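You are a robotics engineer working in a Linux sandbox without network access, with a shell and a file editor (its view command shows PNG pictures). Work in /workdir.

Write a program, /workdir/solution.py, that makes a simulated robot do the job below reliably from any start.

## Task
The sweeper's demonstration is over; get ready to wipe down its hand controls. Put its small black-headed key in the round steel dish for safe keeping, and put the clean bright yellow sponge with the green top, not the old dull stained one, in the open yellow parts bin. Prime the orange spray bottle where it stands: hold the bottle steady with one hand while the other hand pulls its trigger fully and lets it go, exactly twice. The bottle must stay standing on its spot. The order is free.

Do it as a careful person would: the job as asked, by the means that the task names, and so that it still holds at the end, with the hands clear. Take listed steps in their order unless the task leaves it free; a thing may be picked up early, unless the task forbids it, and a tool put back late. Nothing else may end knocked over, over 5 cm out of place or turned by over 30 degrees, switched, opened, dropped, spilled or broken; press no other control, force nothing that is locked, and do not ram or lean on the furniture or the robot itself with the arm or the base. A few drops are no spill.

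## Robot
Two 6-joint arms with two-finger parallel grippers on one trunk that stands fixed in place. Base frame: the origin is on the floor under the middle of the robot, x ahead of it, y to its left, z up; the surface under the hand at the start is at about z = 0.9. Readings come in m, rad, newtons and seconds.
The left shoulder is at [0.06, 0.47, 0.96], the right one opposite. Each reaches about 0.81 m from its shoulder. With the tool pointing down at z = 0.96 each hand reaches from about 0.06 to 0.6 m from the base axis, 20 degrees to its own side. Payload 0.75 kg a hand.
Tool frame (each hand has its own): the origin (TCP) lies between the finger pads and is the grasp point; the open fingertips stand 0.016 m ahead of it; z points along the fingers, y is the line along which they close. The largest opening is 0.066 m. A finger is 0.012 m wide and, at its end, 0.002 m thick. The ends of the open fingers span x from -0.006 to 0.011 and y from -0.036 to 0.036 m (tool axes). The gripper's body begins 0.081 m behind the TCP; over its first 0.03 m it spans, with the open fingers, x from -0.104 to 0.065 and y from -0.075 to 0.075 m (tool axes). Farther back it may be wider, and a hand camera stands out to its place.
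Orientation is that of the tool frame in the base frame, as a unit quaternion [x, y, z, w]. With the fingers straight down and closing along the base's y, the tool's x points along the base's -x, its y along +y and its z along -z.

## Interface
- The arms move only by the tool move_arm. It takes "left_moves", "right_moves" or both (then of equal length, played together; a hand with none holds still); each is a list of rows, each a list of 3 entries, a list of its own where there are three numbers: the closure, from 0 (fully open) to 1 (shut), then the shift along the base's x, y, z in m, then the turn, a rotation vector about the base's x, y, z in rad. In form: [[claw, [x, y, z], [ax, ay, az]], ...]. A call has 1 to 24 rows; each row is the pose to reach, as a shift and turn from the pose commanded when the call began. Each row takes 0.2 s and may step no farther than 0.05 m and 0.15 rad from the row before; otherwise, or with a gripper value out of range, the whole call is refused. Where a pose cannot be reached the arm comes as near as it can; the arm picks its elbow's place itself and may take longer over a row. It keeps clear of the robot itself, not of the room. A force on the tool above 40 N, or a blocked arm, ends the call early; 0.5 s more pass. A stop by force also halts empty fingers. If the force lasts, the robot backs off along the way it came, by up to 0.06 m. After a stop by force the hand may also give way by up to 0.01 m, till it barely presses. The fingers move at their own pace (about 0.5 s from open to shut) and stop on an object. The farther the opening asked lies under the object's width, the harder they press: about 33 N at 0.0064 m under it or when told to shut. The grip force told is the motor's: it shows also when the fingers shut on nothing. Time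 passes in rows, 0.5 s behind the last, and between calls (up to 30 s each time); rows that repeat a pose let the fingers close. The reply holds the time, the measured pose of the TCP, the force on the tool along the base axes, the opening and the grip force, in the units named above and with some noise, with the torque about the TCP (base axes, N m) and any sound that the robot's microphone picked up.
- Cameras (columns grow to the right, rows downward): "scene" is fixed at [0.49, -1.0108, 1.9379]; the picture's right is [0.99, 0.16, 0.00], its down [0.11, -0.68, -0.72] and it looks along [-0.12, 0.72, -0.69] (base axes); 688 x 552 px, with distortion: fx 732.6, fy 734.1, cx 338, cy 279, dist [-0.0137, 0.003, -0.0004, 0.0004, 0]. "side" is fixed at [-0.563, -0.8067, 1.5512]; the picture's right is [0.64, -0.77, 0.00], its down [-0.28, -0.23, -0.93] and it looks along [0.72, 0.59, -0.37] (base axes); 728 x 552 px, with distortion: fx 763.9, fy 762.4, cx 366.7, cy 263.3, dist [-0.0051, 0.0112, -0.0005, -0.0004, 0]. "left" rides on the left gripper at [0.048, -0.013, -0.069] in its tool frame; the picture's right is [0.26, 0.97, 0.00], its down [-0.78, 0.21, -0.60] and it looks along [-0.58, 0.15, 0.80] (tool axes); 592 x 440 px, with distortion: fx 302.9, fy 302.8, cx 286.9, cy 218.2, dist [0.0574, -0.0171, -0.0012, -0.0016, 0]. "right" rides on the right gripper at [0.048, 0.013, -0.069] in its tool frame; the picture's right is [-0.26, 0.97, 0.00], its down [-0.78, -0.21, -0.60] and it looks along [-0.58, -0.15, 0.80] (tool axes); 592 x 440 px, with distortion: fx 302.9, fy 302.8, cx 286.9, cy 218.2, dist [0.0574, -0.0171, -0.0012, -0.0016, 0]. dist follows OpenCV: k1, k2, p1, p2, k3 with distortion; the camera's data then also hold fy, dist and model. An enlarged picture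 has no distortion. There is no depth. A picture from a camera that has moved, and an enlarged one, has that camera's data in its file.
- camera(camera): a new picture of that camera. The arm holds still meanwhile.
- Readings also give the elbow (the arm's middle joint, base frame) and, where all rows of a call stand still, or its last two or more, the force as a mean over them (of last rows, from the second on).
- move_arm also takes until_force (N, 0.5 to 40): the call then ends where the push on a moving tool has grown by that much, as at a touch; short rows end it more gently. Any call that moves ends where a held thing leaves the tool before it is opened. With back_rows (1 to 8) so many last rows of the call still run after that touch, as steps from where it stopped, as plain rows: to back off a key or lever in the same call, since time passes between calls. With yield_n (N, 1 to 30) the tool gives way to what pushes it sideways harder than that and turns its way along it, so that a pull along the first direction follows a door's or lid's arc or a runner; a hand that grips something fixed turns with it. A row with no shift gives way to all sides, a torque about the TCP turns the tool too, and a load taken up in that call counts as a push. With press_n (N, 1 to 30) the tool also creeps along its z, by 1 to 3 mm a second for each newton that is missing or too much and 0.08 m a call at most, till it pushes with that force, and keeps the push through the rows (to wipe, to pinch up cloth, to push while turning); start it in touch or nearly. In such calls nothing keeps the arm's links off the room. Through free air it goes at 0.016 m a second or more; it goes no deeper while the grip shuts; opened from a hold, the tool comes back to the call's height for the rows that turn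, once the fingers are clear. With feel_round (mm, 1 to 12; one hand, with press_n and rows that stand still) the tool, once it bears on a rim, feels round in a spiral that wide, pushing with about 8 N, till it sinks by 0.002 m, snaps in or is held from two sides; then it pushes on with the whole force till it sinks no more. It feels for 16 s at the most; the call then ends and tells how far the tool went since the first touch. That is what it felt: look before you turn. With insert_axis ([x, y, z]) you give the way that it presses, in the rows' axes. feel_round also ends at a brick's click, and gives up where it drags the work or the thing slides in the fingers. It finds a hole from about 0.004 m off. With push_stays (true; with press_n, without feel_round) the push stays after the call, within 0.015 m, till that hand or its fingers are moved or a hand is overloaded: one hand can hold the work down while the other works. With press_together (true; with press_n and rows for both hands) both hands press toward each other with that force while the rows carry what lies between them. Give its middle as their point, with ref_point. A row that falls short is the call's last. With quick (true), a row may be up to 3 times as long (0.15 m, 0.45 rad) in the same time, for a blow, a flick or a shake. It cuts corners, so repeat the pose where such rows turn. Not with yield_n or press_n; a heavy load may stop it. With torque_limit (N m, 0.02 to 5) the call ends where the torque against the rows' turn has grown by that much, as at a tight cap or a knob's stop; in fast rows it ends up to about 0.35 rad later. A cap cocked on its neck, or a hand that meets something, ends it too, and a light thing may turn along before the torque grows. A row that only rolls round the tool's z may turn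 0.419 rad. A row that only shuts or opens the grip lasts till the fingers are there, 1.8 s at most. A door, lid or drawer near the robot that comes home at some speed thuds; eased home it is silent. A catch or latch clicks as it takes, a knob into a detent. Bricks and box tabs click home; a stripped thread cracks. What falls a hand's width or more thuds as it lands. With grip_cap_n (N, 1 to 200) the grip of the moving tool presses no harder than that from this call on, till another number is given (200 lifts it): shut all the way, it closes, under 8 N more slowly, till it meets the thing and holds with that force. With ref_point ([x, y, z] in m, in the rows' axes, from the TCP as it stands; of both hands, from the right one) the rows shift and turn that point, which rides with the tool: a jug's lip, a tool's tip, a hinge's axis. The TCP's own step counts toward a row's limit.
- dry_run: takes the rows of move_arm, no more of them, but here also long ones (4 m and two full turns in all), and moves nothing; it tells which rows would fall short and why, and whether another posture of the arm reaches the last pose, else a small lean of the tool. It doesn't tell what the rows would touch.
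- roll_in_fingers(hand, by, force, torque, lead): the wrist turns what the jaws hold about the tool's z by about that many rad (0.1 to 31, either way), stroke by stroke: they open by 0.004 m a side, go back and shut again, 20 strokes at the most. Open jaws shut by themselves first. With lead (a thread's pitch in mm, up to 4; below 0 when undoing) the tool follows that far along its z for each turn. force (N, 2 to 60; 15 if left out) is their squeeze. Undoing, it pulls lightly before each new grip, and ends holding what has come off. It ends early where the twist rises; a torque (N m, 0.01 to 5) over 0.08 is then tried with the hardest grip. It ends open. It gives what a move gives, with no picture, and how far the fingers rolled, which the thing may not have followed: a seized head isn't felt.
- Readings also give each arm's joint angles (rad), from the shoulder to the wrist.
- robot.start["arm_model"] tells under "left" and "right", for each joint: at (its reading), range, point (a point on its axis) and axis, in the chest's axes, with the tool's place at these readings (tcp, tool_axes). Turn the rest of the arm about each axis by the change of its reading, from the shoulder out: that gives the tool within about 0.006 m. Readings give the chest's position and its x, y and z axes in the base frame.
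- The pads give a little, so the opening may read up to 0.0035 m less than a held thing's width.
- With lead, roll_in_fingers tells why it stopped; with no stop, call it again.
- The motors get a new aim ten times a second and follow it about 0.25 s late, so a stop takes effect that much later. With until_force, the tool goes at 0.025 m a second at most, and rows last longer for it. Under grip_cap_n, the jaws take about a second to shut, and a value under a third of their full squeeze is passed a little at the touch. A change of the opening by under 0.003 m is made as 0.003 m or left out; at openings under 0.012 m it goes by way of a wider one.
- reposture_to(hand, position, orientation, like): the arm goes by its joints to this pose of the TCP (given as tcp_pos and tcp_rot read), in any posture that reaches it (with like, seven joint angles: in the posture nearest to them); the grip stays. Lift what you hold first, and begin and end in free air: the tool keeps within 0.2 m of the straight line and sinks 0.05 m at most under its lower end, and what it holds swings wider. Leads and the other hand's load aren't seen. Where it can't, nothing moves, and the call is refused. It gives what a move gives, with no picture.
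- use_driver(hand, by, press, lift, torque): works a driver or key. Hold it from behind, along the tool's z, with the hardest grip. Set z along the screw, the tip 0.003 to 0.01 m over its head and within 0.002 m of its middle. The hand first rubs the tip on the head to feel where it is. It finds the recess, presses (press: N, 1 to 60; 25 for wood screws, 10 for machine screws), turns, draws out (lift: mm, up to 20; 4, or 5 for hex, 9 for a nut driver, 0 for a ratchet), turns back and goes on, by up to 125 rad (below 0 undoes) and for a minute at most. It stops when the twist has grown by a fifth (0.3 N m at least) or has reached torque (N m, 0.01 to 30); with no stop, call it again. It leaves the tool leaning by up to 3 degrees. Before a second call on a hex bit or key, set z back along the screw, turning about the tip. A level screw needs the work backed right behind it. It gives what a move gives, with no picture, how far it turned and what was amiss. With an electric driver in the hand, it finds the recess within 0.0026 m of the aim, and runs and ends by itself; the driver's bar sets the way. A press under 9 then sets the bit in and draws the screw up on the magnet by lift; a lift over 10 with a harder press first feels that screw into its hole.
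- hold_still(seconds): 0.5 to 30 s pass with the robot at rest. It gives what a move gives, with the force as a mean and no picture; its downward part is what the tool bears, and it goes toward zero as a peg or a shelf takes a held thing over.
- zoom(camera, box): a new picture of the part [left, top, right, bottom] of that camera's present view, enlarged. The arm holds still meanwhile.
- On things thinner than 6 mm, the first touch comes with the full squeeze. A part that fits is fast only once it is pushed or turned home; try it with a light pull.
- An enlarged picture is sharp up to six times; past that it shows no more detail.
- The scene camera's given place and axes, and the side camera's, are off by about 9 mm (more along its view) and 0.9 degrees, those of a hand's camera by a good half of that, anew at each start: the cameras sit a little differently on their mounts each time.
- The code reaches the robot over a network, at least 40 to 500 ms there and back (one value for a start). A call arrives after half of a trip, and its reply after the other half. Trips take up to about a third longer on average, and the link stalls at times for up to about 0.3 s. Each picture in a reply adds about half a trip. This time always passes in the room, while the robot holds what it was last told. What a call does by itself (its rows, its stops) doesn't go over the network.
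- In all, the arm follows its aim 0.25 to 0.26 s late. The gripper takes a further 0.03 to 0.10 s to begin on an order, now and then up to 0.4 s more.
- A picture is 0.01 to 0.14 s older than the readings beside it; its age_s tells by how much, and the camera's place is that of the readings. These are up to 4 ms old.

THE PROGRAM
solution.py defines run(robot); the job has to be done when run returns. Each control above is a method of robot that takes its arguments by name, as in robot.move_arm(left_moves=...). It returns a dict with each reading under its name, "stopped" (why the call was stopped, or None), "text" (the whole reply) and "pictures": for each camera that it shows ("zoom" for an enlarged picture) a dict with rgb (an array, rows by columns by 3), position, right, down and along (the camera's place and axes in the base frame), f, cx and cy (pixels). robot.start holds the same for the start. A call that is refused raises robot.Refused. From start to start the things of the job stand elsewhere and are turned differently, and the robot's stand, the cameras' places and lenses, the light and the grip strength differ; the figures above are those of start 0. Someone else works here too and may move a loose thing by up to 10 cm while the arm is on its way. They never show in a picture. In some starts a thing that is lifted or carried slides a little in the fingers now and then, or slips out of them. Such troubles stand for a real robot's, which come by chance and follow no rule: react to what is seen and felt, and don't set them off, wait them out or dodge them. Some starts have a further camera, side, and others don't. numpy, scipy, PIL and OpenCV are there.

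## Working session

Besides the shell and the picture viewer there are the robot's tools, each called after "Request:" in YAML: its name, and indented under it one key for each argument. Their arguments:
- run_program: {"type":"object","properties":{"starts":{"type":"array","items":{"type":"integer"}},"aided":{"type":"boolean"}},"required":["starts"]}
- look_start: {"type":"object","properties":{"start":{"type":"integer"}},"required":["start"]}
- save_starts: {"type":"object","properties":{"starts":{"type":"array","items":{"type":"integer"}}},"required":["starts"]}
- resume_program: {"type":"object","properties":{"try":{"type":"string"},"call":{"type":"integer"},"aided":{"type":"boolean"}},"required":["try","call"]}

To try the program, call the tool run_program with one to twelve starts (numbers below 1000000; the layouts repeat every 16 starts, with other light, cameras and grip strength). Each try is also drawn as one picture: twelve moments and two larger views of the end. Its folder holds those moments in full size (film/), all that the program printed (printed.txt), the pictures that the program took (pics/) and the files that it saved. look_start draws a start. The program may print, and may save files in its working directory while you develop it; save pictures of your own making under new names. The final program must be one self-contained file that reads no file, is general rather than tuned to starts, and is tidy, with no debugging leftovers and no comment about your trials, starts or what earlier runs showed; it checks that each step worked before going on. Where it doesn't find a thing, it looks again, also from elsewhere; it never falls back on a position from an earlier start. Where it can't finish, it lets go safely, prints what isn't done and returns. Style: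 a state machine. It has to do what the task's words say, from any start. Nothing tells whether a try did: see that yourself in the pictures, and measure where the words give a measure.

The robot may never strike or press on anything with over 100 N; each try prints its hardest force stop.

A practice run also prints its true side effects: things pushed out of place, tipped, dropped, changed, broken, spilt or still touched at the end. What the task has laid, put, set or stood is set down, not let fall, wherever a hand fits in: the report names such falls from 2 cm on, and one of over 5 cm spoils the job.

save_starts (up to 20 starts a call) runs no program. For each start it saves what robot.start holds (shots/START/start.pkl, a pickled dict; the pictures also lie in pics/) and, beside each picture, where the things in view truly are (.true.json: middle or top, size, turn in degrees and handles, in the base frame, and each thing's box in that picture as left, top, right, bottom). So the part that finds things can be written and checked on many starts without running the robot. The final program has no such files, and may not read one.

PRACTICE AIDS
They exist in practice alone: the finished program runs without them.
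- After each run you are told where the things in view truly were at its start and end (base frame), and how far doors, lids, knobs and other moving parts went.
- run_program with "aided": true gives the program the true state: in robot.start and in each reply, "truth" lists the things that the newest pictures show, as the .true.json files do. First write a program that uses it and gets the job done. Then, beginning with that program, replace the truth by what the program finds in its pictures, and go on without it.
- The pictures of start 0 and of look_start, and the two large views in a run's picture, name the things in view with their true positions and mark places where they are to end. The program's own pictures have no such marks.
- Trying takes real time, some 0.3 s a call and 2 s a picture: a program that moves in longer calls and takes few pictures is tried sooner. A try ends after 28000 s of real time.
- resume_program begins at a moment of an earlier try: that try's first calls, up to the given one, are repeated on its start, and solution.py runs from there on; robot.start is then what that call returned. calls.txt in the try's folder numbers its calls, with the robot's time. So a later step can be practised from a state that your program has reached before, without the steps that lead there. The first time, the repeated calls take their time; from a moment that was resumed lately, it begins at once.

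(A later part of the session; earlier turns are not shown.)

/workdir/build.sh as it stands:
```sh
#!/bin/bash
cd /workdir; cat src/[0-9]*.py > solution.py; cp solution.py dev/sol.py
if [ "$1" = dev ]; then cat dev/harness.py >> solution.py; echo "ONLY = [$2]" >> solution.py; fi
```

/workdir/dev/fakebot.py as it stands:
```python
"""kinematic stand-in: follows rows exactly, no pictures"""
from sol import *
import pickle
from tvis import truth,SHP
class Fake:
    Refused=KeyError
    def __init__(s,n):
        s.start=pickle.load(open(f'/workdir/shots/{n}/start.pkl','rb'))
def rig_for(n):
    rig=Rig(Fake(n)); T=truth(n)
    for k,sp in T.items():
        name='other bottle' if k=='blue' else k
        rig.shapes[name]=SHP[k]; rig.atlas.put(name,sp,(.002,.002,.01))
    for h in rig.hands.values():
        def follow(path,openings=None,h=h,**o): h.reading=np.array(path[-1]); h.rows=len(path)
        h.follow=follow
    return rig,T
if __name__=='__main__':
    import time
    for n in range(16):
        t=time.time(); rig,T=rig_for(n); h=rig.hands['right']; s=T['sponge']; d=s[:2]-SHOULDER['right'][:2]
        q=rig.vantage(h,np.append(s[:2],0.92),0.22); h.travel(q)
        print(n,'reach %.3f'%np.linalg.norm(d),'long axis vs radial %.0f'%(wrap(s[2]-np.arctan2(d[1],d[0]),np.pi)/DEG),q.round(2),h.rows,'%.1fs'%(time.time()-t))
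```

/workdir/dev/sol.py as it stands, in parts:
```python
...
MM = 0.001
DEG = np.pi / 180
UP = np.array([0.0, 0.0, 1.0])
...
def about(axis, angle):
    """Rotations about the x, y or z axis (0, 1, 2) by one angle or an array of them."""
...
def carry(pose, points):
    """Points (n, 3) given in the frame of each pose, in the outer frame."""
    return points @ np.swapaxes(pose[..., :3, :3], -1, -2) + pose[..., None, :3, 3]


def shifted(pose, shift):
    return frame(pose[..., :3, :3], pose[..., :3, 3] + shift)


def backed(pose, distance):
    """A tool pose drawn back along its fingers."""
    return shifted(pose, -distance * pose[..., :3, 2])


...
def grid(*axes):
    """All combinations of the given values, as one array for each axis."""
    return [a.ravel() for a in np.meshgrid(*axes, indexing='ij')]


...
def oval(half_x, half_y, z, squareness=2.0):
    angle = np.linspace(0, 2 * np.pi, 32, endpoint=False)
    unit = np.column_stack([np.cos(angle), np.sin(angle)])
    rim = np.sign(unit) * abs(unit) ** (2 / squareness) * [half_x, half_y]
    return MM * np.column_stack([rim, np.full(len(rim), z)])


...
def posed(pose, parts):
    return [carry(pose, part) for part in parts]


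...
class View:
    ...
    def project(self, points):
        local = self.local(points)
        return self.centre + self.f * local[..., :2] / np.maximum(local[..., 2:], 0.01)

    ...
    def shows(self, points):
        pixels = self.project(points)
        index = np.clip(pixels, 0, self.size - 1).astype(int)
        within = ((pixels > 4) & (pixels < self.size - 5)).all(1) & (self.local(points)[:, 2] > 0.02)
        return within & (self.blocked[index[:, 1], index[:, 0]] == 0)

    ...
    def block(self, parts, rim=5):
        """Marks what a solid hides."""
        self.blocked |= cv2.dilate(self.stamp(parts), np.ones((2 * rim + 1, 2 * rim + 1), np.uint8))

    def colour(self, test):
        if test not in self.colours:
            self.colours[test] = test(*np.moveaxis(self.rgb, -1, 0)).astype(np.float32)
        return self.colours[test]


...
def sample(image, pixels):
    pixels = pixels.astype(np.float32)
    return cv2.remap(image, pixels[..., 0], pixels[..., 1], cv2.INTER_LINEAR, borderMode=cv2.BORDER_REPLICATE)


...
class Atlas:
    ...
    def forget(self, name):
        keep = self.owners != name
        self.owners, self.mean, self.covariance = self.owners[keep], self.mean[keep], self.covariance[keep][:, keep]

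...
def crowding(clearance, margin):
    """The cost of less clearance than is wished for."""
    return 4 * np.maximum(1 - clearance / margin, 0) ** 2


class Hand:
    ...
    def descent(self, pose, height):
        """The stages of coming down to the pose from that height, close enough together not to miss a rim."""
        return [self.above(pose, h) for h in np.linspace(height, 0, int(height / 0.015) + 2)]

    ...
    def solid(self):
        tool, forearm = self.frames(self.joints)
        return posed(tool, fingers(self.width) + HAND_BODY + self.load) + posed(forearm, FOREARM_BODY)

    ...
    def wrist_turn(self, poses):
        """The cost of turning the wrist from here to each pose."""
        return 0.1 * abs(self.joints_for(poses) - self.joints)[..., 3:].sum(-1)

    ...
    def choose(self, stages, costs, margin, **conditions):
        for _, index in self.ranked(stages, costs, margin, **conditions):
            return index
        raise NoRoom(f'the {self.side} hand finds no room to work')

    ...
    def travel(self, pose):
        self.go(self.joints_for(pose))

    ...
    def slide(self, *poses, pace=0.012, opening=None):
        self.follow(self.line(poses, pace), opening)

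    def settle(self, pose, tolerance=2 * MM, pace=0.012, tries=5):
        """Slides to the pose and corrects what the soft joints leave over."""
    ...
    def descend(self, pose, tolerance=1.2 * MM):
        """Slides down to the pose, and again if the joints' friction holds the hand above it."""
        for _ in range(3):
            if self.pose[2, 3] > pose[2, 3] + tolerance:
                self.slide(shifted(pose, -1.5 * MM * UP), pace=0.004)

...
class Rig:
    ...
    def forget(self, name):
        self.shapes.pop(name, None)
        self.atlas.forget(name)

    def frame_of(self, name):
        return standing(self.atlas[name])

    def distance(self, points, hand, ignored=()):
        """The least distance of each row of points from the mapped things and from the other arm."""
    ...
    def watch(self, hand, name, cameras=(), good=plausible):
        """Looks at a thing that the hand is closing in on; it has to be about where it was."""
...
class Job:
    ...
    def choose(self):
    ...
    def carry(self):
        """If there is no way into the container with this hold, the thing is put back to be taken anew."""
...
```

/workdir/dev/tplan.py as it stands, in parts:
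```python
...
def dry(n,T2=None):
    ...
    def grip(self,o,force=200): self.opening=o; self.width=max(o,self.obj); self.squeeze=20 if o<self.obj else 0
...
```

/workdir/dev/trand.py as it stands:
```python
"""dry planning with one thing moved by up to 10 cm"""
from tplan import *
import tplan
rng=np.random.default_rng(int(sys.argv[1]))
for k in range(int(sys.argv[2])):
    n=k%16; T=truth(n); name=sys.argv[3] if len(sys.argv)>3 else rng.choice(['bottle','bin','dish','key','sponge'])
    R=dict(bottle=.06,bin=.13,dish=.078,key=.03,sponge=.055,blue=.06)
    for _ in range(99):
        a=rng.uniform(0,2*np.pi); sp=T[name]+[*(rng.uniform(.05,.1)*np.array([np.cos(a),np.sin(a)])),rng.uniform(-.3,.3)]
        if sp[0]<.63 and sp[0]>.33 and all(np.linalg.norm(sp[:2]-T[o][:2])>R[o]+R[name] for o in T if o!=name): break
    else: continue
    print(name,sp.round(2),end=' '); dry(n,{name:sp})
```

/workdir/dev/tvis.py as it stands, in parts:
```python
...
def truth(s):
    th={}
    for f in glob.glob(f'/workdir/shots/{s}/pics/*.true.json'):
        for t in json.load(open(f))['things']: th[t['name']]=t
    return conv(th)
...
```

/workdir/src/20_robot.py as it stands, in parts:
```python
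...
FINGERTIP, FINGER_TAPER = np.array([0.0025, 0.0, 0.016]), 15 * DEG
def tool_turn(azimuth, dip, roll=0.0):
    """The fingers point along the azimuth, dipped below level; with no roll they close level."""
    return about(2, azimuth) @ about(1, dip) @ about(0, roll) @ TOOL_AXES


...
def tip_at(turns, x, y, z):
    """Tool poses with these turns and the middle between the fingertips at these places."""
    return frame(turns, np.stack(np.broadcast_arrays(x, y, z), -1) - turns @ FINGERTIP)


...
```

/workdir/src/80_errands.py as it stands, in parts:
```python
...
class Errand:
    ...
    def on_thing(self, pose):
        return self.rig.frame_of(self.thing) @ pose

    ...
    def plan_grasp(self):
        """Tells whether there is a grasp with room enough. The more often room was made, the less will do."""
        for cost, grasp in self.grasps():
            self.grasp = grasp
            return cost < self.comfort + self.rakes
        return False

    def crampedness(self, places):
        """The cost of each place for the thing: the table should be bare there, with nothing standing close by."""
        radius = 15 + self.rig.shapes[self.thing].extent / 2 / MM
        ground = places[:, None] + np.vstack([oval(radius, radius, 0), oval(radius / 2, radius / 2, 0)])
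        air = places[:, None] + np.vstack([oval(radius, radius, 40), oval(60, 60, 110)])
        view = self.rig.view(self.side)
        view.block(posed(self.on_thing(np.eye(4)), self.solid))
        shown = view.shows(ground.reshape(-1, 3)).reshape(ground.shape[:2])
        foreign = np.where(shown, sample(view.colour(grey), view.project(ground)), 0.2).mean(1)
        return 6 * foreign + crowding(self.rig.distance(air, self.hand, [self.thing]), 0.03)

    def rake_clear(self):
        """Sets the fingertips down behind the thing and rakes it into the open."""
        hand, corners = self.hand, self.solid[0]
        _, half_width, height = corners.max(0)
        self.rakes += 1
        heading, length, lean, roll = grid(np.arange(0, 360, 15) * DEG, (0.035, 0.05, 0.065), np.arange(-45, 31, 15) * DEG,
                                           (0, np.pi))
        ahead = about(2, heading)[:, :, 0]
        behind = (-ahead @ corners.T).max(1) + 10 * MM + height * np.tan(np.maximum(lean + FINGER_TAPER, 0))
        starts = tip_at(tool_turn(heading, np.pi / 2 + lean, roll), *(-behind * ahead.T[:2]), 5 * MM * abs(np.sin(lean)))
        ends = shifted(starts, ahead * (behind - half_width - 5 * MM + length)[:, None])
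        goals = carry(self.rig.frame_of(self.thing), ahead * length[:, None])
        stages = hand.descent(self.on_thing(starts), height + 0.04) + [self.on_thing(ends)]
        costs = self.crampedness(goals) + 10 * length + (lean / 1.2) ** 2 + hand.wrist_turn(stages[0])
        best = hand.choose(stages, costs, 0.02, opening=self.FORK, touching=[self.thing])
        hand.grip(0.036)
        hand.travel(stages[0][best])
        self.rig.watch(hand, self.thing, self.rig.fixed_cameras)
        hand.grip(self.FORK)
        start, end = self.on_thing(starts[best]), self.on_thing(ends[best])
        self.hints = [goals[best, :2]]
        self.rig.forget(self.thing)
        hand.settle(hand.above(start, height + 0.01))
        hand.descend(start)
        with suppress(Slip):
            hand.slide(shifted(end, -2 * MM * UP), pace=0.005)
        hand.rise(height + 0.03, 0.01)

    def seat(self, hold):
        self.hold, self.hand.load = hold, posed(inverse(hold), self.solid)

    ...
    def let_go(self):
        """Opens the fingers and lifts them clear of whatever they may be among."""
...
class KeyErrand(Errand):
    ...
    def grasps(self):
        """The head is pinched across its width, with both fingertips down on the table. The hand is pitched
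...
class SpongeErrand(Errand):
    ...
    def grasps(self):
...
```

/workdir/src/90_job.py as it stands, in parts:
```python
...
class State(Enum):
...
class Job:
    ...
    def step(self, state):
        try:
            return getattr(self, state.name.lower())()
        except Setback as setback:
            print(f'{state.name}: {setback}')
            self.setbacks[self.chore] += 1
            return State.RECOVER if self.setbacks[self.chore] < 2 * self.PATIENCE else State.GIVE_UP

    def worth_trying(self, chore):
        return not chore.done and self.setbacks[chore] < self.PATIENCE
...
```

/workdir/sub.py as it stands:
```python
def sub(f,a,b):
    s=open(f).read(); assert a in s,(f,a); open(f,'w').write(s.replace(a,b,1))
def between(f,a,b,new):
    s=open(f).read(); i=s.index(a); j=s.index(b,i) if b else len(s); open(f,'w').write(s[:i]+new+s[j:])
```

```bash
cd /workdir && python3 - <<'E'
from sub import *
f='src/80_errands.py'
between(f,'''    def crampedness(self, places):''','''        hand.grip(0.036)
        hand.travel(stages''','''    def crampedness(self, places):
        """The cost of each place for the thing: the table should be bare there, with nothing standing close by."""
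        radius = 15 + self.rig.shapes[self.thing].extent / 2 / MM
        ground = places[:, None] + np.vstack([oval(radius, radius, 0), oval(radius / 2, radius / 2, 0)])
        air = places[:, None] + np.vstack([oval(radius, radius, 40), oval(60, 60, 110)])
        view = self.rig.view(self.side)
        view.block(posed(self.on_thing(np.eye(4)), self.solid))
        shown = view.shows(ground.reshape(-1, 3)).reshape(ground.shape[:2])
        foreign = np.where(shown, sample(view.colour(grey), view.project(ground)), 0.2).mean(1)
        costs = 6 * foreign + crowding(self.rig.distance(air, self.hand, [self.thing]), 0.03)
        return np.where(costs < 5, costs, np.inf)

    def rake_clear(self):
        """Sets the fingertips down behind the thing and rakes it into the open."""
        hand, corners = self.hand, self.solid[0]
        _, half_width, height = corners.max(0)
        self.rakes += 1
        heading, veer, length, lean, roll = grid(np.arange(0, 360, 15) * DEG, np.array([-25, 0, 25]) * DEG,
                                                 (0.04, 0.06, 0.08), np.arange(-45, 31, 15) * DEG, (0, np.pi))
        ahead, stroke = about(2, heading)[:, :, 0], about(2, heading + veer)[:, :, 0] * length[:, None]
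        behind = (-ahead @ corners.T).max(1) + 10 * MM + height * np.tan(np.maximum(lean + FINGER_TAPER, 0))
        starts = tip_at(tool_turn(heading, np.pi / 2 + lean, roll), *(-behind * ahead.T[:2]), 5 * MM * abs(np.sin(lean)))
        touches = shifted(starts, ahead * (behind - half_width - 5 * MM)[:, None])
        ways = np.array([starts, touches, shifted(touches, stroke / 2), shifted(touches, stroke)])
        goals = carry(self.rig.frame_of(self.thing), stroke)
        stages = hand.descent(self.on_thing(starts), height + 0.04) + list(self.on_thing(ways[1:]))
        costs = self.crampedness(goals) + 10 * length + (lean / 1.2) ** 2 + (veer / 0.6) ** 2 + hand.wrist_turn(stages[0])
        best = hand.choose(stages, costs, 0.02, opening=self.FORK, touching=[self.thing])
''')
sub(f,'''        start, end = self.on_thing(starts[best]), self.on_thing(ends[best])
''','''        start, *way = self.on_thing(ways[:, best])
''')
sub(f,'''            hand.slide(shifted(end, -2 * MM * UP), pace=0.005)
''','''            hand.slide(*shifted(np.array(way), -2 * MM * UP), pace=0.005)
''')
E
./build.sh && cd dev && python3 tplan.py 6 15 && python3 trand.py 1 32 key | cut -d'|' -f1
```

```text
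6 the left hand finds no room to work | 0.4/0.3 c21 e1.80 1.6/0.7 c13 e1.54 | pull r az -96 dip 6 cam d; hold az 180 dip -0 z 138 cam d apart 23 e1.37 1.52 w0.71 1.10 6.4s
15 4.1/2.4 c9 e1.61 2.0/1.9 c19 e1.42 DRAG [-14.  79.] 0.1/0.0 c25 e1.89 0.1/0.0 c30 e1.17 | 1.7/1.3 c19 e0.93 2.2/1.6 c16 e1.68 | pull r az 96 dip 6 cam d; hold az 0 dip 10 z 139 cam u apart 24 e0.98 1.69 w0.58 0.52 7.8s
key [ 0.43  0.09 -1.62] 0 0.1/0.0 c39 e1.02 0.1/0.0 c30 e1.85 
key [ 0.46  0.23 -1.55] 1 0.1/0.0 c27 e1.46 0.1/0.0 c27 e1.67 
key [ 0.39  0.17 -1.42] 2 0.1/0.0 c34 e1.55 0.1/0.0 c29 e1.72 
key [ 0.46  0.18 -1.28] 3 0.1/0.0 c25 e1.16 0.0/0.0 c32 e1.23 
key [ 0.55  0.09 -1.55] 4 1.3/0.6 c28 e0.83 0.3/0.2 c25 e1.54 
key [ 0.46  0.22 -1.29] 5 0.1/0.0 c29 e1.40 0.1/0.0 c29 e1.17 
key [ 0.41  0.16 -1.5 ] 6 0.2/0.0 c40 e1.53 0.4/0.2 c19 e1.06 
key [ 0.43  0.13 -1.32] 7 0.1/0.0 c29 e1.37 0.1/0.0 c25 e1.47 
key [ 0.59  0.18 -1.6 ] 8 1.3/0.6 c19 e0.87 0.3/0.2 c20 e1.29 
key [ 0.45  0.24 -1.36] 9 0.1/0.0 c42 e1.53 0.1/0.0 c29 e1.89 
key [ 0.37  0.23 -1.37] 10 0.1/0.0 c25 e1.79 0.1/0.0 c29 e1.35 
key [ 0.44  0.26 -1.42] 11 0.2/0.1 c30 e1.76 0.2/0.0 c18 e1.44 
key [ 0.48  0.15 -1.39] 12 0.1/0.0 c50 e1.04 0.2/0.1 c29 e0.94 
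key [ 0.44  0.21 -1.36] 13 0.1/0.0 c34 e1.48 0.1/0.0 c29 e1.33 
key [ 0.46  0.21 -1.48] 14 0.1/0.0 c28 e1.37 0.3/0.2 c26 e1.03 
key [ 0.4   0.17 -1.7 ] 15 0.1/0.0 c39 e1.50 0.1/0.0 c30 e1.18 
key [ 0.43  0.1  -1.58] 0 0.1/0.0 c49 e1.10 0.1/0.0 c30 e1.85 
key [ 0.45  0.22 -1.32] 1 0.1/0.0 c24 e1.47 0.1/0.0 c27 e1.68 
key [ 0.37  0.2  -1.74] 2 0.1/0.0 c27 e1.63 0.1/0.0 c32 e1.62 
key [ 0.51  0.17 -1.68] 3 0.1/0.0 c33 e1.09 0.1/0.0 c25 e1.45 
key [ 0.45  0.06 -1.63] 4 0.2/0.1 c38 e1.06 0.1/0.0 c23 e1.55 
key [ 0.53  0.16 -1.62] 5 0.2/0.1 c27 e1.02 0.2/0.0 c19 e1.35 
key [ 0.43  0.23 -1.75] 6 0.1/0.0 c34 e1.51 0.6/0.3 c28 e0.93 
key [ 0.4   0.16 -1.65] 7 0.1/0.0 c41 e1.46 0.1/0.0 c30 e1.30 
key [ 0.45  0.2  -1.6 ] 8 0.1/0.0 c49 e1.41 0.1/0.0 c30 e1.07 
key [ 0.42  0.25 -1.7 ] 9 0.1/0.0 c28 e1.67 0.1/0.0 c30 e1.89 
key [ 0.39  0.32 -1.52] 10 0.1/0.0 c40 e1.90 0.1/0.0 c29 e1.33 
key [ 0.61  0.25 -1.4 ] 11 0.5/0.3 c28 e0.98 0.3/0.2 c23 e1.47 
key [ 0.47  0.13 -1.32] 12 0.1/0.0 c50 e0.99 0.2/0.0 c29 e0.94 
key [ 0.39  0.09 -1.82] 13 0.1/0.0 c50 e1.22 0.1/0.0 c30 e1.32 
key [ 0.41  0.17 -1.79] 14 0.1/0.0 c45 e1.38 0.4/0.3 c28 e1.00 
key [ 0.33  0.26 -1.69] 15 0.1/0.0 c50 e1.99 0.1/0.0 c30 e1.18 
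```

```bash
cd /workdir && python3 - <<'E'
from sub import *
f='src/80_errands.py'
between(f,'''    def rake_clear(self):''','''    def seat(self''','''    def rake_clear(self):
        """Sets the fingertips down behind the thing and rakes it into the open."""
        hand, corners = self.hand, self.solid[0]
        _, half_width, height = corners.max(0)
        self.rakes += 1
        heading, length, lean, roll = grid(np.arange(0, 360, 15) * DEG, (0.04, 0.055, 0.07), np.arange(-45, 46, 15) * DEG,
                                           (0, np.pi))
        ahead = about(2, heading)[:, :, 0]
        behind = (-ahead @ corners.T).max(1) + 8 * MM + height * np.tan(np.maximum(lean + FINGER_TAPER, 0))
        starts = tip_at(tool_turn(heading, np.pi / 2 + lean, roll), *(-behind * ahead.T[:2]), 5 * MM * abs(np.sin(lean)))
        stroke = ahead * (behind - half_width - 5 * MM + length)[:, None]
        ways = np.array([backed(starts, back) for back in np.linspace(height + 0.05, 0, 6)]
                        + [shifted(starts, share * stroke) for share in (0.33, 0.67, 1)])
        goals = carry(self.rig.frame_of(self.thing), ahead * length[:, None])
        costs = self.crampedness(goals) + 10 * length + (lean / 1.2) ** 2 + hand.wrist_turn(self.on_thing(starts))
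        best = hand.choose(self.on_thing(ways), costs, 0.02, opening=self.FORK, touching=[self.thing])
        hand.grip(0.036)
        hand.travel(self.on_thing(ways[0, best]))
        self.rig.watch(hand, self.thing, self.rig.fixed_cameras)
        hand.grip(self.FORK)
        *way_in, start, _, _, end = self.on_thing(ways[:, best])
        self.hints = [goals[best, :2]]
        self.rig.forget(self.thing)
        hand.slide(*way_in[:3], pace=0.008)
        hand.settle(way_in[-1], pace=0.006)
        hand.descend(start)
        with suppress(Slip):
            hand.slide(shifted(end, -2 * MM * UP), pace=0.005)
        hand.slide(backed(hand.pose, height + 0.02))

''')
E
./build.sh && cd dev && python3 tplan.py 6 15 && cat > tkey.py <<'E'
"""dry key errand with the key put close to the dish or the bottle"""
from tplan import *
rng=np.random.default_rng(int(sys.argv[1]))
for k in range(int(sys.argv[2])):
    n=k%16; T=truth(n)
    R=dict(bottle=.045,bin=.13,dish=.074,key=.022,sponge=.055,blue=.06)
    for _ in range(9999):
        a=rng.uniform(0,2*np.pi); sp=T['key']+[*(rng.uniform(.0,.1)*np.array([np.cos(a),np.sin(a)])),rng.uniform(-.5,.5)]
        d=min(np.linalg.norm(sp[:2]-T[o][:2])-R[o]-R['key'] for o in T if o!='key')
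        if sp[0]<.63 and sp[0]>.33 and 0<d<.015: break
    else: continue
    print('key',sp.round(2),'%.0f'%(d*1000),end=' '); dry(n,{'key':sp})
E
python3 tkey.py 1 32 | cut -d'|' -f1
```

```text
6 2.2/1.5 c12 e1.58 DRAG [-70.   0.] 0.1/0.0 c28 e1.58 0.3/0.2 c23 e1.02 | 0.4/0.3 c21 e1.80 1.6/0.7 c13 e1.54 | pull r az -96 dip 6 cam d; hold az 180 dip -0 z 138 cam d apart 23 e1.37 1.52 w0.71 1.10 5.4s
15 4.1/2.4 c9 e1.61 1.8/1.5 c15 e2.03 DRAG [-70.   0.] 0.1/0.0 c50 e1.94 0.1/0.0 c30 e1.18 | 1.7/1.3 c19 e0.93 2.2/1.6 c16 e1.68 | pull r az 96 dip 6 cam d; hold az 0 dip 10 z 139 cam u apart 24 e0.98 1.69 w0.58 0.52 6.9s
key [ 0.38  0.14 -1.32] 13 0 0.1/0.0 c25 e1.47 0.1/0.0 c29 e1.85 
key [ 0.38  0.27 -1.27] 12 1 2.3/1.2 c13 e1.66 1.9/1.3 c13 e1.95 DRAG [-59. -38.] 0.1/0.0 c26 e2.05 0.1/0.0 c25 e1.79 
key [ 0.41  0.07 -1.26] 13 2 1.9/0.7 c17 e1.56 1.6/1.2 c14 e1.35 DRAG [-70.  -3.] 0.0/0.0 c38 e1.26 0.1/0.0 c30 e1.72 
key [ 0.55  0.1  -1.28] 4 3 0.7/0.2 c18 e0.99 0.3/0.2 c21 e1.62 
key [ 0.53  0.19 -2.07] 0 4 3.0/0.2 c9 e0.79 the left hand finds no room to work 
key [ 0.55  0.13 -1.09] 14 5 1.6/1.0 c16 e1.29 0.4/0.2 c19 e1.57 
key [ 0.49  0.12 -1.8 ] 8 6 the left hand finds no room to work 
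key [ 0.43  0.24 -1.53] 15 7 0.9/0.3 c16 e1.40 0.1/0.0 c22 e1.03 
key [ 0.55  0.22 -2.03] 2 8 1.1/0.1 c19 e0.83 0.1/0.0 c27 e1.02 
key [ 0.35  0.12 -1.31] 12 9 0.7/0.5 c22 e1.88 0.4/0.2 c19 e2.09 
key [ 0.45  0.24 -1.81] 9 10 0.6/0.3 c20 e1.66 0.3/0.2 c20 e1.36 
key [ 0.52  0.23 -1.98] 5 11 1.3/0.2 c13 e1.15 0.3/0.2 c20 e1.22 
key [ 0.51  0.24 -1.21] 11 12 2.0/0.5 c10 e0.95 1.9/1.4 c13 e1.25 DRAG [-45. -54.] 0.1/0.0 c50 e1.27 0.2/0.1 c29 e0.94 
key [ 0.45  0.25 -1.1 ] 14 13 1.7/0.6 c12 e1.17 0.1/0.0 c22 e1.00 
key [ 0.55  0.14 -1.61] 12 14 0.9/0.2 c17 e0.95 0.3/0.2 c21 e1.05 
key [ 0.43  0.3  -1.35] 8 15 1.7/1.0 c16 e2.05 0.4/0.2 c21 e1.53 
key [ 0.43  0.16 -1.73] 10 0 0.8/0.5 c19 e0.99 0.1/0.0 c22 e1.59 
key [ 0.42  0.26 -1.42] 3 1 1.6/0.5 c13 e1.58 0.1/0.0 c29 e1.58 
key [ 0.42  0.04 -1.7 ] 2 2 3.4/1.2 c6 e1.15 DRAG [-69.  -9.] 0.1/0.0 c32 e1.07 0.1/0.0 c29 e1.72 
key [ 0.5   0.08 -1.92] 9 3 1.1/0.3 c16 e0.93 0.3/0.2 c21 e1.40 
key [ 0.45  0.21 -1.41] 7 4 1.1/0.6 c17 e1.13 0.1/0.0 c22 e1.03 
key [ 0.48  0.26 -1.17] 10 5 2.4/1.7 c15 e1.02 1.9/1.2 c13 e1.55 DRAG [-55. -43.] 0.1/0.0 c42 e1.53 0.1/0.0 c30 e1.18 
key [ 0.46  0.16 -1.47] 13 6 3.8/2.0 c9 e1.79 1.5/1.2 c15 e1.55 DRAG [-70.  -7.] 0.2/0.0 c47 e1.60 0.4/0.2 c19 e1.06 
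key [ 0.42  0.3  -1.99] 1 7 3.4/1.7 c9 e1.90 the left hand finds no room to work 
key [ 0.48  0.25 -1.68] 7 8 0.9/0.6 c19 e1.31 0.1/0.0 c22 e0.99 
key [ 0.37  0.26 -1.32] 15 9 0.2/0.1 c23 e1.66 0.1/0.0 c28 e1.72 
key [ 0.42  0.22 -1.12] 10 10 0.8/0.3 c18 e1.95 0.4/0.2 c21 e1.66 
key [ 0.56  0.22 -1.55] 13 11 0.5/0.2 c20 e1.09 0.3/0.2 c21 e1.34 
key [ 0.53  0.24 -1.44] 4 12 1.6/0.9 c16 e0.97 0.2/0.1 c25 e1.03 
key [ 0.47  0.25 -1.5 ] 4 13 1.0/0.3 c15 e1.21 0.1/0.0 c22 e1.07 
key [ 0.5   0.11 -1.35] 8 14 2.0/0.6 c11 e1.40 the left hand finds no room to work 
key [ 0.42  0.26 -1.19] 6 15 3.4/1.7 c9 e2.04 2.5/1.2 c9 e1.96 DRAG [-70.  -8.] 0.1/0.0 c48 e1.90 0.1/0.0 c30 e1.20 
```

```bash
cd /workdir && python3 - <<'E'
from sub import *
f='src/80_errands.py'
sub(f,'''        for cost, grasp in self.grasps():
            self.grasp = grasp
            return cost < self.comfort + self.rakes
        return False
''','''        cost, self.grasp = next(iter(self.grasps()), (np.inf, None))
        return cost < self.comfort + self.rakes
''')
sub(f,"np.vstack([oval(radius, radius, 40), oval(60, 60, 110)])","np.vstack([oval(radius - 10, radius - 10, 40), oval(60, 60, 110)])")
sub('src/90_job.py','''        self.setbacks[self.chore] += 1
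        self.chore.rake_clear()
        self.chore.let_go()
''','''        """Rakes the thing into the open. Where that cannot be done, a cramped grasp has to do."""
        self.setbacks[self.chore] += 1
        try:
            self.chore.rake_clear()
        except NoRoom:
            if self.chore.grasp is None:
                raise
            return State.PICK
        self.chore.let_go()
''')
E
./build.sh && (cd dev && python3 tplan.py 6 15) && ./build.sh dev 0 && cat dev/harness.py && cat tr.sh
```

```text
6 2.2/1.5 c12 e1.58 DRAG [-70.   0.] 0.1/0.0 c28 e1.58 0.3/0.2 c23 e1.02 | 0.4/0.3 c21 e1.80 1.6/0.7 c13 e1.54 | pull r az -96 dip 6 cam d; hold az 180 dip -0 z 138 cam d apart 23 e1.37 1.52 w0.71 1.10 4.9s
15 4.1/2.4 c9 e1.61 1.8/1.5 c15 e2.03 DRAG [-70.   0.] 0.1/0.0 c50 e1.94 0.1/0.0 c30 e1.18 | 1.7/1.3 c19 e0.93 2.2/1.6 c16 e1.68 | pull r az 96 dip 6 cam d; hold az 0 dip 10 z 139 cam u apart 24 e0.98 1.69 w0.58 0.52 6.6s


# ================= development harness
import pickle, time, traceback
_trace = open('trace.txt', 'w', buffering=1)
def _t(*a): print(*a, file=_trace)
class _Rec:
    def __init__(s, robot):
        s.r, s.start, s.Refused, s.log, s.n, s.clock, s.fmax, s.last = robot, robot.start, robot.Refused, [], 0, 0, 0, robot.start
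    def __getattr__(s, n):
        def f(**k):
            r = getattr(s.r, n)(**k); s.n += 1; s.clock = r.get('clock', s.clock); s.last = r
            s.log.append((n, k, {a: b for a, b in r.items() if a != 'pictures'}))
            if n == 'move_arm':
                side = 'left' if 'left_moves' in k else 'right'; F = np.linalg.norm(r[side + '_force']); s.fmax = max(s.fmax, F)
                extra = [l for l in r['text'].split('\n') if any(w in l for w in ('sound', 'short', 'heard', 'near', 'clear'))]
                _t('  #%d %s %d rows tcp %s w %.1f g %.0f F %.0f q %s %s %s' % (s.n, side[0], len(k[side + '_moves']), np.round(r[side + '_tcp_pos'], 3), r[side + '_gripper_width'] * 1000, r[side + '_grip_force'], F, np.round(np.delete(r[side + '_joint angles'], 2) * JOINT_SIGNS[side], 2), ' | '.join(extra), (r['stopped'] or '')[:90]))
            else:
                _t('  #%d %s %s' % (s.n, n, k.get('camera', '')), *[(t['centre'], t.get('yaw'), t.get('tilt')) for t in r.get('truth', []) if t['name'] == 'sponge'])
            return r
        return f
_step, _learn, _study, _refit, _settle, _ranked, _mount = Job.step, Rig.learn, Rig.study, Rig.refit, Hand.settle, Hand.ranked, fit_mount
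def step(self, state):
    r = self.rig.robot; _t('== %s %s at call %d, %.0f s' % (state.name, type(self.chore).__name__, r.n, r.clock))
    nxt = _step(self, state)
    if nxt is State.RECOVER: _t('!! setback')
    return nxt
def learn(self, view, name, g):
    d = g.spot - np.append(self.atlas[name], [0, 0, 0]) if name in self.shapes else g.spot * 0
    new = name not in self.shapes; _draw(view, g, (0, 255, 255)); ok = _learn(self, view, name, g)
    _t('     %s%s %.2f %.2f %.0f [%.1f %.1f %.1f|%.1f %.1f %.1f] at %.3f %.3f %.0f %s' % (name, ' NEW' * new, g.score, g.seen, g.support, *(d[[0, 1, 3]] * 1000), *(wrap(d[[4, 5, 2]]) / DEG), *g.spot[:2], wrap(g.spot[2]) / DEG, 'chi %s' % _chi[:] + ('' if ok else ' GATED'))); _chi.clear()
    return ok
_chi = []; _update = Atlas.update
def update(self, slopes, information, pull, limit=np.inf):
    w = np.linalg.inv(np.eye(6) + information @ self.doubt(slopes)) @ pull
    _chi.append(int(w @ np.linalg.lstsq(information, pull, rcond=1e-7)[0])); return _update(self, slopes, information, pull, limit)
Atlas.update = update
_holding, _match = SpongeErrand.check_hold, match
def holding(self):
    global match
    def m(view, *a):
        g = _match(view, *a)
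        if g: _draw(view, g, (0, 255, 255)); cv2.imwrite('fit_%03d_held.jpg' % self.rig.robot.n, view.dbg[..., ::-1])
        _t('     held fit', g and '%.2f %.2f %.0f' % (g.score, g.seen, g.support), g and (g.spot / [MM, MM, DEG, MM, DEG, DEG]).round()); return g
    match = m
    try: ok = _holding(self)
    finally: match = _match
    _t('     held', ok, 'centre in tool', (carry(inverse(self.hold), np.array([[0, 0, .016]]))[0] * 1000).round(1)); return ok
SpongeErrand.check_hold = holding
_clings = SpongeErrand.clings
def clings(self):
    c = _clings(self); _t('     clings', c); return c
SpongeErrand.clings = clings
def _inside(cls):
    f = cls.lies_inside
    def g(self, view):
        c = f(self, view); _t('     inside', c); return c
    cls.lies_inside = g
_inside(KeyErrand); _inside(SpongeErrand)
def _draw(view, g, col):
    if not hasattr(view, 'dbg'):
        view.dbg = np.clip(view.rgb, 0, 255).astype(np.uint8); view.dbg[view.blocked > 0, 2] |= 64
    for p in view.project(outline(view, *g.shape.at(g.spot), 3)[0]): cv2.circle(view.dbg, tuple(int(x) for x in np.clip(np.rint(p), -999, 9999)), 1, col, -1)
def refit(self, view, name):
    g, s = _refit(self, view, name)
    if s >= 0.1 and not plausible(g):
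        _t('     (%s? %s in sight %.2f)' % (name, g and '%.2f %.2f %.0f' % (g.score, g.seen, g.support), s))
        if g: _draw(view, g, (255, 0, 255))
    return g, s
def study(self, view, wanted=()):
    n = self.robot.n; seen = _study(self, view, wanted)
    cv2.imwrite('fit_%03d_%s.jpg' % (n, view.camera), getattr(view, 'dbg', view.rgb.clip(0, 255).astype(np.uint8))[..., ::-1]); return seen
def settle(self, pose, *a, **k):
    _settle(self, pose, *a, **k); _t('     settle miss (tool)', (self.pose[:3, :3].T @ gap(self.pose, pose)[:3] * 1000).round(1))
def ranked(self, stages, costs, margin, count=1, **c):
    t = time.time(); f = _ranked(self, stages, costs, margin, count, **c)
    if f:
        q = self.joints_for(np.array(stages)[:, f[0][1]])
        _t('     plan %s cost %.2f own %.2f clear %s q %s %.1fs' % (self.side, f[0][0], costs[f[0][1]], (self.clearance(q, **c) * 1000).round(), q[0].round(2), time.time() - t))
    else: _t('     plan none')
    return f
def fit_mount(v, o):
    m, s = _mount(v, o); _t('     mount support %.2f' % s); return m, s
Job.step, Rig.learn, Rig.study, Rig.refit, Hand.settle, Hand.ranked = step, learn, study, refit, settle, ranked
def run(robot):
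    r = _Rec(robot); job = Job(r)
    if ONLY: job.chores = [job.chores[k] for k in ONLY]; Job.PATIENCE = 4
    try: job.run()
    finally:
        print('max force %.0f' % r.fmax, 'heard', [(i + 1, l[2]['heard']) for i, l in enumerate(r.log) if 'heard' in l[2]]); pickle.dump(r.log, open('log.pkl', 'wb'))

PROBE = False
_pull = Priming.pull
def pull(self):
    if PROBE and self.pulls == 0:
        h = self.puller; self.follow_trigger(0.5); out = []
        for cap in (8, 11, 14, 17, 20, 200):
            h.grip(0.0, cap); h.grip(0.0, cap); c = self.rig.call('camera', camera=h.side)
            out.append('%.1f/%.0f/%s' % (h.width * 1000, h.squeeze, [t['now'] for t in c['truth'] if t['name'] == 'degreaser spray trigger']))
        P = self.straddle; print('az %.0f dip %.0f' % (np.arctan2(P[1, 2], P[0, 2]) / DEG, -np.arcsin(P[2, 2]) / DEG), *out); self.rig.take_clicks(); self.pulls = 1
    else: _pull(self)
Priming.pull = pull
#!/bin/bash
# tr.sh run from to : trace lines between two call numbers (fixtures seen by fixed cameras left out)
awk -v a=$2 -v b=$3 '/^  #/{n=substr($1,2)+0; fx=($3=="scene"||$3=="side")} /^==/{fx=0} n>=a && n<=b && !(fx && /^ +\(?(bin|dish|bottle)\?? / && !/GATED|NEW|, [0-9]+\]/)' runs/$1/trace.txt | grep -v "other bottle" | cut -c1-${4:-150}
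```

Request:
run_program:
  starts: [6,22,15,47]

```text
start 6: the program ran to its end; ended at 94 s after 61 calls; force stops 0; side effects: none; picture: runs/029_start6/film.png
truly, at the start (base frame, m): sweeper key middle [0.47, 0.149, 0.903], turned -180.0 degrees; steel parts dish middle [0.571, 0.182, 0.921], turned 5.0 degrees; sponge middle [0.439, -0.14, 0.916]; parts bin middle [0.51, -0.362, 0.962], turned 95.0 degrees; degreaser spray middle [0.474, 0.035, 1.035], turned -4.0 degrees; degreaser spray trigger middle [0.437, 0.037, 1.125], turned to -0.0 degrees (shut 0.0, open 20.0); glass cleaner spray trigger middle [0.686, -0.483, 1.125], turned to -0.0 degrees (shut 0.0, open 20.0)
truly, at the end (base frame, m): sweeper key middle [0.642, 0.116, 0.917], turned -119.0 degrees; steel parts dish middle [0.64, 0.112, 0.921], turned 6.0 degrees; sponge middle [0.439, -0.14, 0.916]; parts bin middle [0.51, -0.362, 0.962], turned 95.0 degrees; degreaser spray middle [0.474, 0.035, 1.035], turned -4.0 degrees; degreaser spray trigger middle [0.437, 0.037, 1.125], turned to -0.0 degrees (shut 0.0, open 20.0); glass cleaner spray trigger middle [0.686, -0.483, 1.125], turned to -0.0 degrees (shut 0.0, open 20.0)
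truly, parts that move: degreaser spray trigger turns from 0 (shut) to 20 (open) degrees: -0 at the start, -0 to -0 on the way, -0 at the end; glass cleaner spray trigger turns from 0 (shut) to 20 (open) degrees: -0 at the start, -0 to -0 on the way, -0 at the end
MAKE_ROOM: the dish has been moved
The job is done.
max force 33 heard []

start 22: the program ran to its end; ended at 77 s after 64 calls; force stops 0; side effects: none; picture: runs/029_start22/film.png
truly, at the start (base frame, m): sweeper key middle [0.47, 0.149, 0.903], turned -180.0 degrees; steel parts dish middle [0.571, 0.182, 0.921], turned 5.0 degrees; sponge middle [0.439, -0.14, 0.916]; parts bin middle [0.51, -0.362, 0.962], turned 95.0 degrees; degreaser spray middle [0.474, 0.035, 1.035], turned -4.0 degrees; degreaser spray trigger middle [0.437, 0.037, 1.125], turned to -0.0 degrees (shut 0.0, open 20.0); glass cleaner spray trigger middle [0.686, -0.483, 1.125], turned to -0.0 degrees (shut 0.0, open 20.0)
truly, at the end (base frame, m): sweeper key middle [0.61, 0.245, 0.917], turned -151.0 degrees; steel parts dish middle [0.609, 0.249, 0.921], turned 4.0 degrees; sponge middle [0.439, -0.14, 0.916]; parts bin middle [0.51, -0.362, 0.962], turned 95.0 degrees; degreaser spray middle [0.474, 0.035, 1.035], turned -4.0 degrees; degreaser spray trigger middle [0.437, 0.037, 1.125], turned to -0.0 degrees (shut 0.0, open 20.0); glass cleaner spray trigger middle [0.686, -0.483, 1.125], turned to -0.0 degrees (shut 0.0, open 20.0)
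truly, parts that move: degreaser spray trigger turns from 0 (shut) to 20 (open) degrees: -0 at the start, -0 to -0 on the way, -0 at the end; glass cleaner spray trigger turns from 0 (shut) to 20 (open) degrees: -0 at the start, -0 to -0 on the way, -0 at the end
MAKE_ROOM: the dish has been moved
The job is done.
max force 29 heard []

start 15: the program ran to its end; ended at 97 s after 78 calls; force stops 0; side effects: none; picture: runs/029_start15/film.png
truly, at the start (base frame, m): sweeper key middle [0.42, 0.249, 0.903], turned -180.0 degrees; steel parts dish middle [0.526, 0.262, 0.921], turned 91.0 degrees; sponge middle [0.423, -0.066, 0.916]; parts bin middle [0.421, -0.291, 0.962], turned 170.0 degrees; degreaser spray middle [0.529, 0.064, 1.035], turned 156.0 degrees; degreaser spray trigger middle [0.563, 0.049, 1.125], turned to -0.0 degrees (shut 0.0, open 20.0); glass cleaner spray trigger middle [0.636, -0.383, 1.125], turned to -0.0 degrees (shut 0.0, open 20.0); glass cleaner spray middle [0.67, -0.37, 1.035], turned 20.0 degrees
truly, at the end (base frame, m): sweeper key middle [0.524, 0.261, 0.917], turned -165.0 degrees; steel parts dish middle [0.526, 0.262, 0.921], turned 91.0 degrees; sponge middle [0.423, -0.066, 0.916]; parts bin middle [0.421, -0.291, 0.962], turned 170.0 degrees; degreaser spray middle [0.529, 0.064, 1.035], turned 156.0 degrees; degreaser spray trigger middle [0.563, 0.049, 1.125], turned to -0.0 degrees (shut 0.0, open 20.0); glass cleaner spray trigger middle [0.636, -0.383, 1.125], turned to -0.0 degrees (shut 0.0, open 20.0); glass cleaner spray middle [0.67, -0.37, 1.035], turned 20.0 degrees
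truly, parts that move: degreaser spray trigger turns from 0 (shut) to 20 (open) degrees: -0 at the start, -0 to -0 on the way, -0 at the end; glass cleaner spray trigger turns from 0 (shut) to 20 (open) degrees: -0 at the start, -0 to -0 on the way, -0 at the end
The job is done.
max force 20 heard []

start 47: the program ran to its end; ended at 94 s after 72 calls; force stops 0; side effects: none; picture: runs/029_start47/film.png
truly, at the start (base frame, m): sweeper key middle [0.42, 0.249, 0.903], turned -180.0 degrees; steel parts dish middle [0.526, 0.262, 0.921], turned 91.0 degrees; sponge middle [0.423, -0.066, 0.916]; parts bin middle [0.421, -0.291, 0.962], turned 170.0 degrees; degreaser spray middle [0.529, 0.064, 1.035], turned 156.0 degrees; degreaser spray trigger middle [0.563, 0.049, 1.125], turned to -0.0 degrees (shut 0.0, open 20.0); glass cleaner spray trigger middle [0.636, -0.383, 1.125], turned to -0.0 degrees (shut 0.0, open 20.0); glass cleaner spray middle [0.67, -0.37, 1.035], turned 20.0 degrees
truly, at the end (base frame, m): sweeper key middle [0.521, 0.263, 0.917], turned -164.0 degrees; steel parts dish middle [0.526, 0.262, 0.921], turned 91.0 degrees; sponge middle [0.423, -0.066, 0.916]; parts bin middle [0.421, -0.291, 0.962], turned 170.0 degrees; degreaser spray middle [0.529, 0.064, 1.035], turned 156.0 degrees; degreaser spray trigger middle [0.563, 0.049, 1.125], turned to -0.0 degrees (shut 0.0, open 20.0); glass cleaner spray trigger middle [0.636, -0.383, 1.125], turned to -0.0 degrees (shut 0.0, open 20.0); glass cleaner spray middle [0.67, -0.37, 1.035], turned 20.0 degrees
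truly, parts that move: degreaser spray trigger turns from 0 (shut) to 20 (open) degrees: -0 at the start, -0 to -0 on the way, -0 at the end; glass cleaner spray trigger turns from 0 (shut) to 20 (open) degrees: -0 at the start, -0 to -0 on the way, -0 at the end
The job is done.
max force 19 heard []
```

```bash
cd /workdir && ./tr.sh 029_start6 14 26 170; echo; ./tr.sh 029_start22 14 26 170; echo; ./tr.sh 029_start47 14 40 170 | grep -v "camera\|     [bsd(]"
```

```text
  #14 zoom scene
     key NEW 0.87 0.98 271 [0.0 0.0 -0.0|0.0 0.0 0.0] at 0.468 0.166 -90 chi [0]
     plan left cost 0.19 own 0.14 clear [50.] q [-0.58  0.41  1.18 -0.16  1.47 -0.98] 0.0s
  #15 l 7 rows tcp [0.453 0.174 1.014] w 66.0 g 0 F 25 q [-0.58  0.4   1.18 -0.17  1.47 -0.97]  
  #16 camera scene
     sponge 0.98 1.00 316 [0.1 -0.1 0.6|-0.0 -0.0 0.0] at 0.438 -0.135 154 chi [0]
     key 0.83 1.00 75 [-0.2 -0.7 0.0|-0.0 -0.0 -1.1] at 0.468 0.165 -91 chi [0]
  #17 camera left
     key 0.97 1.00 228 [2.9 -2.9 -4.6|-0.2 -0.2 2.7] at 0.471 0.163 -88 chi [2]
     dish 0.98 0.73 460 [-2.4 -1.8 -0.3|0.2 0.0 0.5] at 0.566 0.184 0 chi [0]
     plan none
== MAKE_ROOM KeyErrand at call 17, 19 s
  #18 camera left
     plan left cost 2.37 own 1.28 clear [26. 18. 18. 15. 12. 10. 16. 16. 16.] q [-0.81  0.29  1.61  0.47  0.93  2.1 ] 0.5s
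  #19 l 2 rows tcp [0.454 0.173 1.014] w 36.1 g 0 F 12 q [-0.58  0.4   1.17 -0.17  1.47 -0.97]  
  #20 l 14 rows tcp [0.45  0.182 1.06 ] w 36.1 g 0 F 24 q [-0.65  0.22  1.32  0.04  1.28  0.11]  
  #21 camera scene
     sponge 0.98 1.00 318 [0.2 -0.1 0.5|-0.0 -0.0 0.0] at 0.437 -0.136 154 chi [1]
     key 0.96 1.00 75 [-1.9 0.5 0.1|0.0 0.0 -1.7] at 0.467 0.165 -91 chi [0]
  #22 l 14 rows tcp [0.449 0.179 1.086] w 36.1 g 0 F 23 q [-0.75  0.09  1.48  0.3   1.06  1.39]  
  #23 camera scene
     sponge 0.98 1.00 318 [0.1 -0.1 0.4|-0.0 -0.0 0.0] at 0.437 -0.136 154 chi [1]
     key 0.92 1.00 72 [-1.8 0.3 0.1|-0.0 -0.0 -1.4] at 0.467 0.165 -91 chi [0]
  #24 l 13 rows tcp [0.455 0.159 0.968] w 36.1 g 0 F 6 q [-0.8   0.27  1.61  0.45  0.9   2.1 ]  
  #25 camera scene
     sponge 0.98 1.00 318 [0.1 -0.1 0.4|-0.0 -0.0 0.1] at 0.437 -0.136 154 chi [0]
     dish 0.79 1.00 227 [65.0 -64.6 1.5|0.2 0.1 0.5] at 0.632 0.121 0 chi [388, 1]
     key 0.66 0.96 69 [-1.8 0.3 0.0|-0.0 -0.0 -0.9] at 0.467 0.165 -91 chi [0]
!! setback
== RECOVER KeyErrand at call 25, 37 s
  #26 l 2 rows tcp [0.456 0.159 0.967] w 66.0 g 0 F 3 q [-0.8   0.28  1.61  0.46  0.9   2.1 ]  

  #14 zoom scene
     key NEW 0.64 1.00 207 [0.0 0.0 -0.0|0.0 0.0 0.0] at 0.475 0.164 -90 chi [0]
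     plan left cost 0.19 own 0.14 clear [50.] q [-0.57  0.43  1.15 -0.16  1.48 -0.98] 0.0s
  #15 l 7 rows tcp [0.456 0.171 1.018] w 66.0 g 0 F 20 q [-0.58  0.42  1.14 -0.17  1.48 -0.97]  
  #16 camera scene
     key 0.84 0.31 21 [1.3 -0.2 -0.0|-0.0 0.0 0.0] at 0.476 0.164 -90 chi [0]
     sponge 0.94 0.79 159 [0.0 0.1 -0.1|0.0 -0.0 -0.0] at 0.443 -0.142 153 chi [0]
  #17 camera left
     key 0.97 1.00 212 [-0.9 -3.1 -4.6|-0.2 -0.2 2.6] at 0.475 0.160 -88 chi [1]
     dish 0.99 0.64 380 [-3.0 -1.4 -0.2|-0.1 -0.2 -0.0] at 0.571 0.183 -0 chi [0]
     plan none
== MAKE_ROOM KeyErrand at call 17, 14 s
  #18 camera left
     plan left cost 2.30 own 1.22 clear [20. 18. 15. 13. 12. 10. 13. 13. 13.] q [-0.84  0.37  1.49  0.53  1.1   1.84] 0.4s
  #19 l 2 rows tcp [0.456 0.17  1.018] w 36.0 g 0 F 9 q [-0.58  0.42  1.14 -0.17  1.48 -0.96]  
  #20 l 18 rows tcp [0.482 0.207 1.006] w 36.0 g 0 F 25 q [-0.64  0.33  1.33  0.22  1.26  0.66]  
  #21 camera scene
     key 0.73 0.44 24 [-1.4 0.3 0.0|-0.0 -0.0 -0.4] at 0.472 0.164 -90 chi [0]
     sponge 0.95 0.79 160 [0.0 0.2 -0.1|0.0 -0.0 0.0] at 0.439 -0.142 154 chi [0]
  #22 l 17 rows tcp [0.459 0.156 0.972] w 36.0 g 0 F 7 q [-0.83  0.35  1.47  0.5   1.09  1.86]  
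  #23 camera scene
     dish 0.86 1.00 251 [35.1 59.3 2.3|-0.0 0.1 0.1] at 0.607 0.244 0 chi [316, 1]
     (key? 0.48 0.98 64 in sight 1.00)
     sponge 0.95 0.79 160 [-0.0 0.2 -0.0|0.0 -0.0 0.1] at 0.440 -0.142 154 chi [0]
!! setback
== RECOVER KeyErrand at call 23, 26 s
  #24 l 2 rows tcp [0.459 0.156 0.972] w 66.0 g 0 F 1 q [-0.84  0.35  1.47  0.5   1.09  1.86]  
  #25 l 1 rows tcp [0.457 0.156 0.975] w 66.0 g 0 F 12 q [-0.84  0.35  1.47  0.5   1.09  1.86]  
== CHOOSE KeyErrand at call 25, 29 s
== FIND KeyErrand at call 25, 29 s
     plan left cost 0.33 own 0.24 clear [50.] q [-0.51  0.22  1.2   0.32  1.3   1.43] 0.0s
  #26 l 9 rows tcp [0.527 0.271 1.119] w 66.0 g 0 F 10 q [-0.52  0.21  1.2   0.32  1.27  1.41]  

  #14 zoom scene
     key NEW 0.81 0.91 236 [0.0 0.0 -0.0|0.0 0.0 0.0] at 0.423 0.260 -90 chi [0]
     plan left cost 0.19 own 0.12 clear [50.] q [-0.45  0.1   1.64 -0.16  1.34 -0.94] 0.0s
  #15 l 5 rows tcp [0.405 0.269 1.014] w 66.0 g 0 F 17 q [-0.44  0.09  1.63 -0.18  1.35 -0.95]  
     key 0.98 1.00 229 [-1.7 0.5 -4.5|-0.1 -0.0 0.5] at 0.421 0.260 -90 chi [1]
     plan none
== MAKE_ROOM KeyErrand at call 17, 15 s
     plan left cost 1.71 own 1.26 clear [32. 25. 21. 21. 17. 14. 16. 16. 16.] q [-0.7  -0.03  2.03  0.48  0.78  2.16] 0.8s
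  #19 l 2 rows tcp [0.404 0.27  1.013] w 36.0 g 0 F 12 q [-0.44  0.08  1.64 -0.17  1.34 -0.95]  
  #20 l 13 rows tcp [0.409 0.277 0.997] w 36.0 g 0 F 11 q [-0.52  0.02  1.77  0.04  1.15  0.19]  
     key 0.74 0.83 44 [0.1 -0.4 0.0|-0.0 0.0 -0.8] at 0.422 0.260 -91 chi [0]
  #22 l 12 rows tcp [0.409 0.275 0.994] w 36.0 g 0 F 16 q [-0.61 -0.05  1.91  0.26  0.96  1.22]  
     key 0.84 0.91 54 [-0.3 -0.7 0.1|-0.0 0.0 -0.6] at 0.421 0.260 -90 chi [0]
  #24 l 12 rows tcp [0.407 0.263 0.968] w 36.0 g 0 F 6 q [-0.69 -0.04  2.03  0.44  0.78  2.19]  
     key 0.85 0.87 52 [-0.1 -0.6 0.1|-0.0 0.0 -1.6] at 0.421 0.260 -91 chi [0]
     key 0.97 0.92 242 [-1.8 0.9 0.9|0.0 -0.0 0.1] at 0.420 0.262 -90 chi [0]
  #27 l 2 rows tcp [0.407 0.262 0.966] w 14.0 g 0 F 6 q [-0.69 -0.04  2.03  0.44  0.78  2.19]  
  #28 l 5 rows tcp [0.418 0.264 0.947] w 14.0 g 0 F 7 q [-0.67  0.01  2.04  0.49  0.71  2.15]  
  #29 l 4 rows tcp [0.43  0.262 0.929] w 14.0 g 0 F 12 q [-0.66  0.08  2.03  0.52  0.66  2.12]  
  #30 l 1 rows tcp [0.429 0.262 0.928] w 14.0 g 0 F 12 q [-0.65  0.08  2.03  0.51  0.67  2.13]  
  #31 l 4 rows tcp [0.432 0.264 0.915] w 14.0 g 0 F 8 q [-0.64  0.1   2.04  0.52  0.64  2.11]  
  #32 l 10 rows tcp [0.386 0.263 0.916] w 14.0 g 0 F 15 q [-0.74 -0.    2.18  0.6   0.64  1.96]  
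  #33 l 3 rows tcp [0.372 0.261 0.937] w 14.0 g 0 F 10 q [-0.78 -0.07  2.18  0.56  0.71  1.99]  
  #34 l 2 rows tcp [0.372 0.261 0.938] w 66.0 g 0 F 1 q [-0.78 -0.07  2.18  0.57  0.71  1.98]  
  #35 l 2 rows tcp [0.372 0.26  0.974] w 66.0 g 0 F 9 q [-0.78 -0.17  2.18  0.56  0.71  1.99]  
== CHOOSE KeyErrand at call 35, 46 s
== FIND KeyErrand at call 35, 46 s
     plan left cost 0.28 own 0.20 clear [50.] q [-0.47  0.13  1.24  0.19  1.48  1.54] 0.0s
  #36 l 12 rows tcp [0.476 0.302 1.126] w 66.0 g 0 F 17 q [-0.46  0.11  1.25  0.18  1.46  1.54]  
     inside False
```

```bash
cd /workdir && ./build.sh dev
```

```text
(no output)
```

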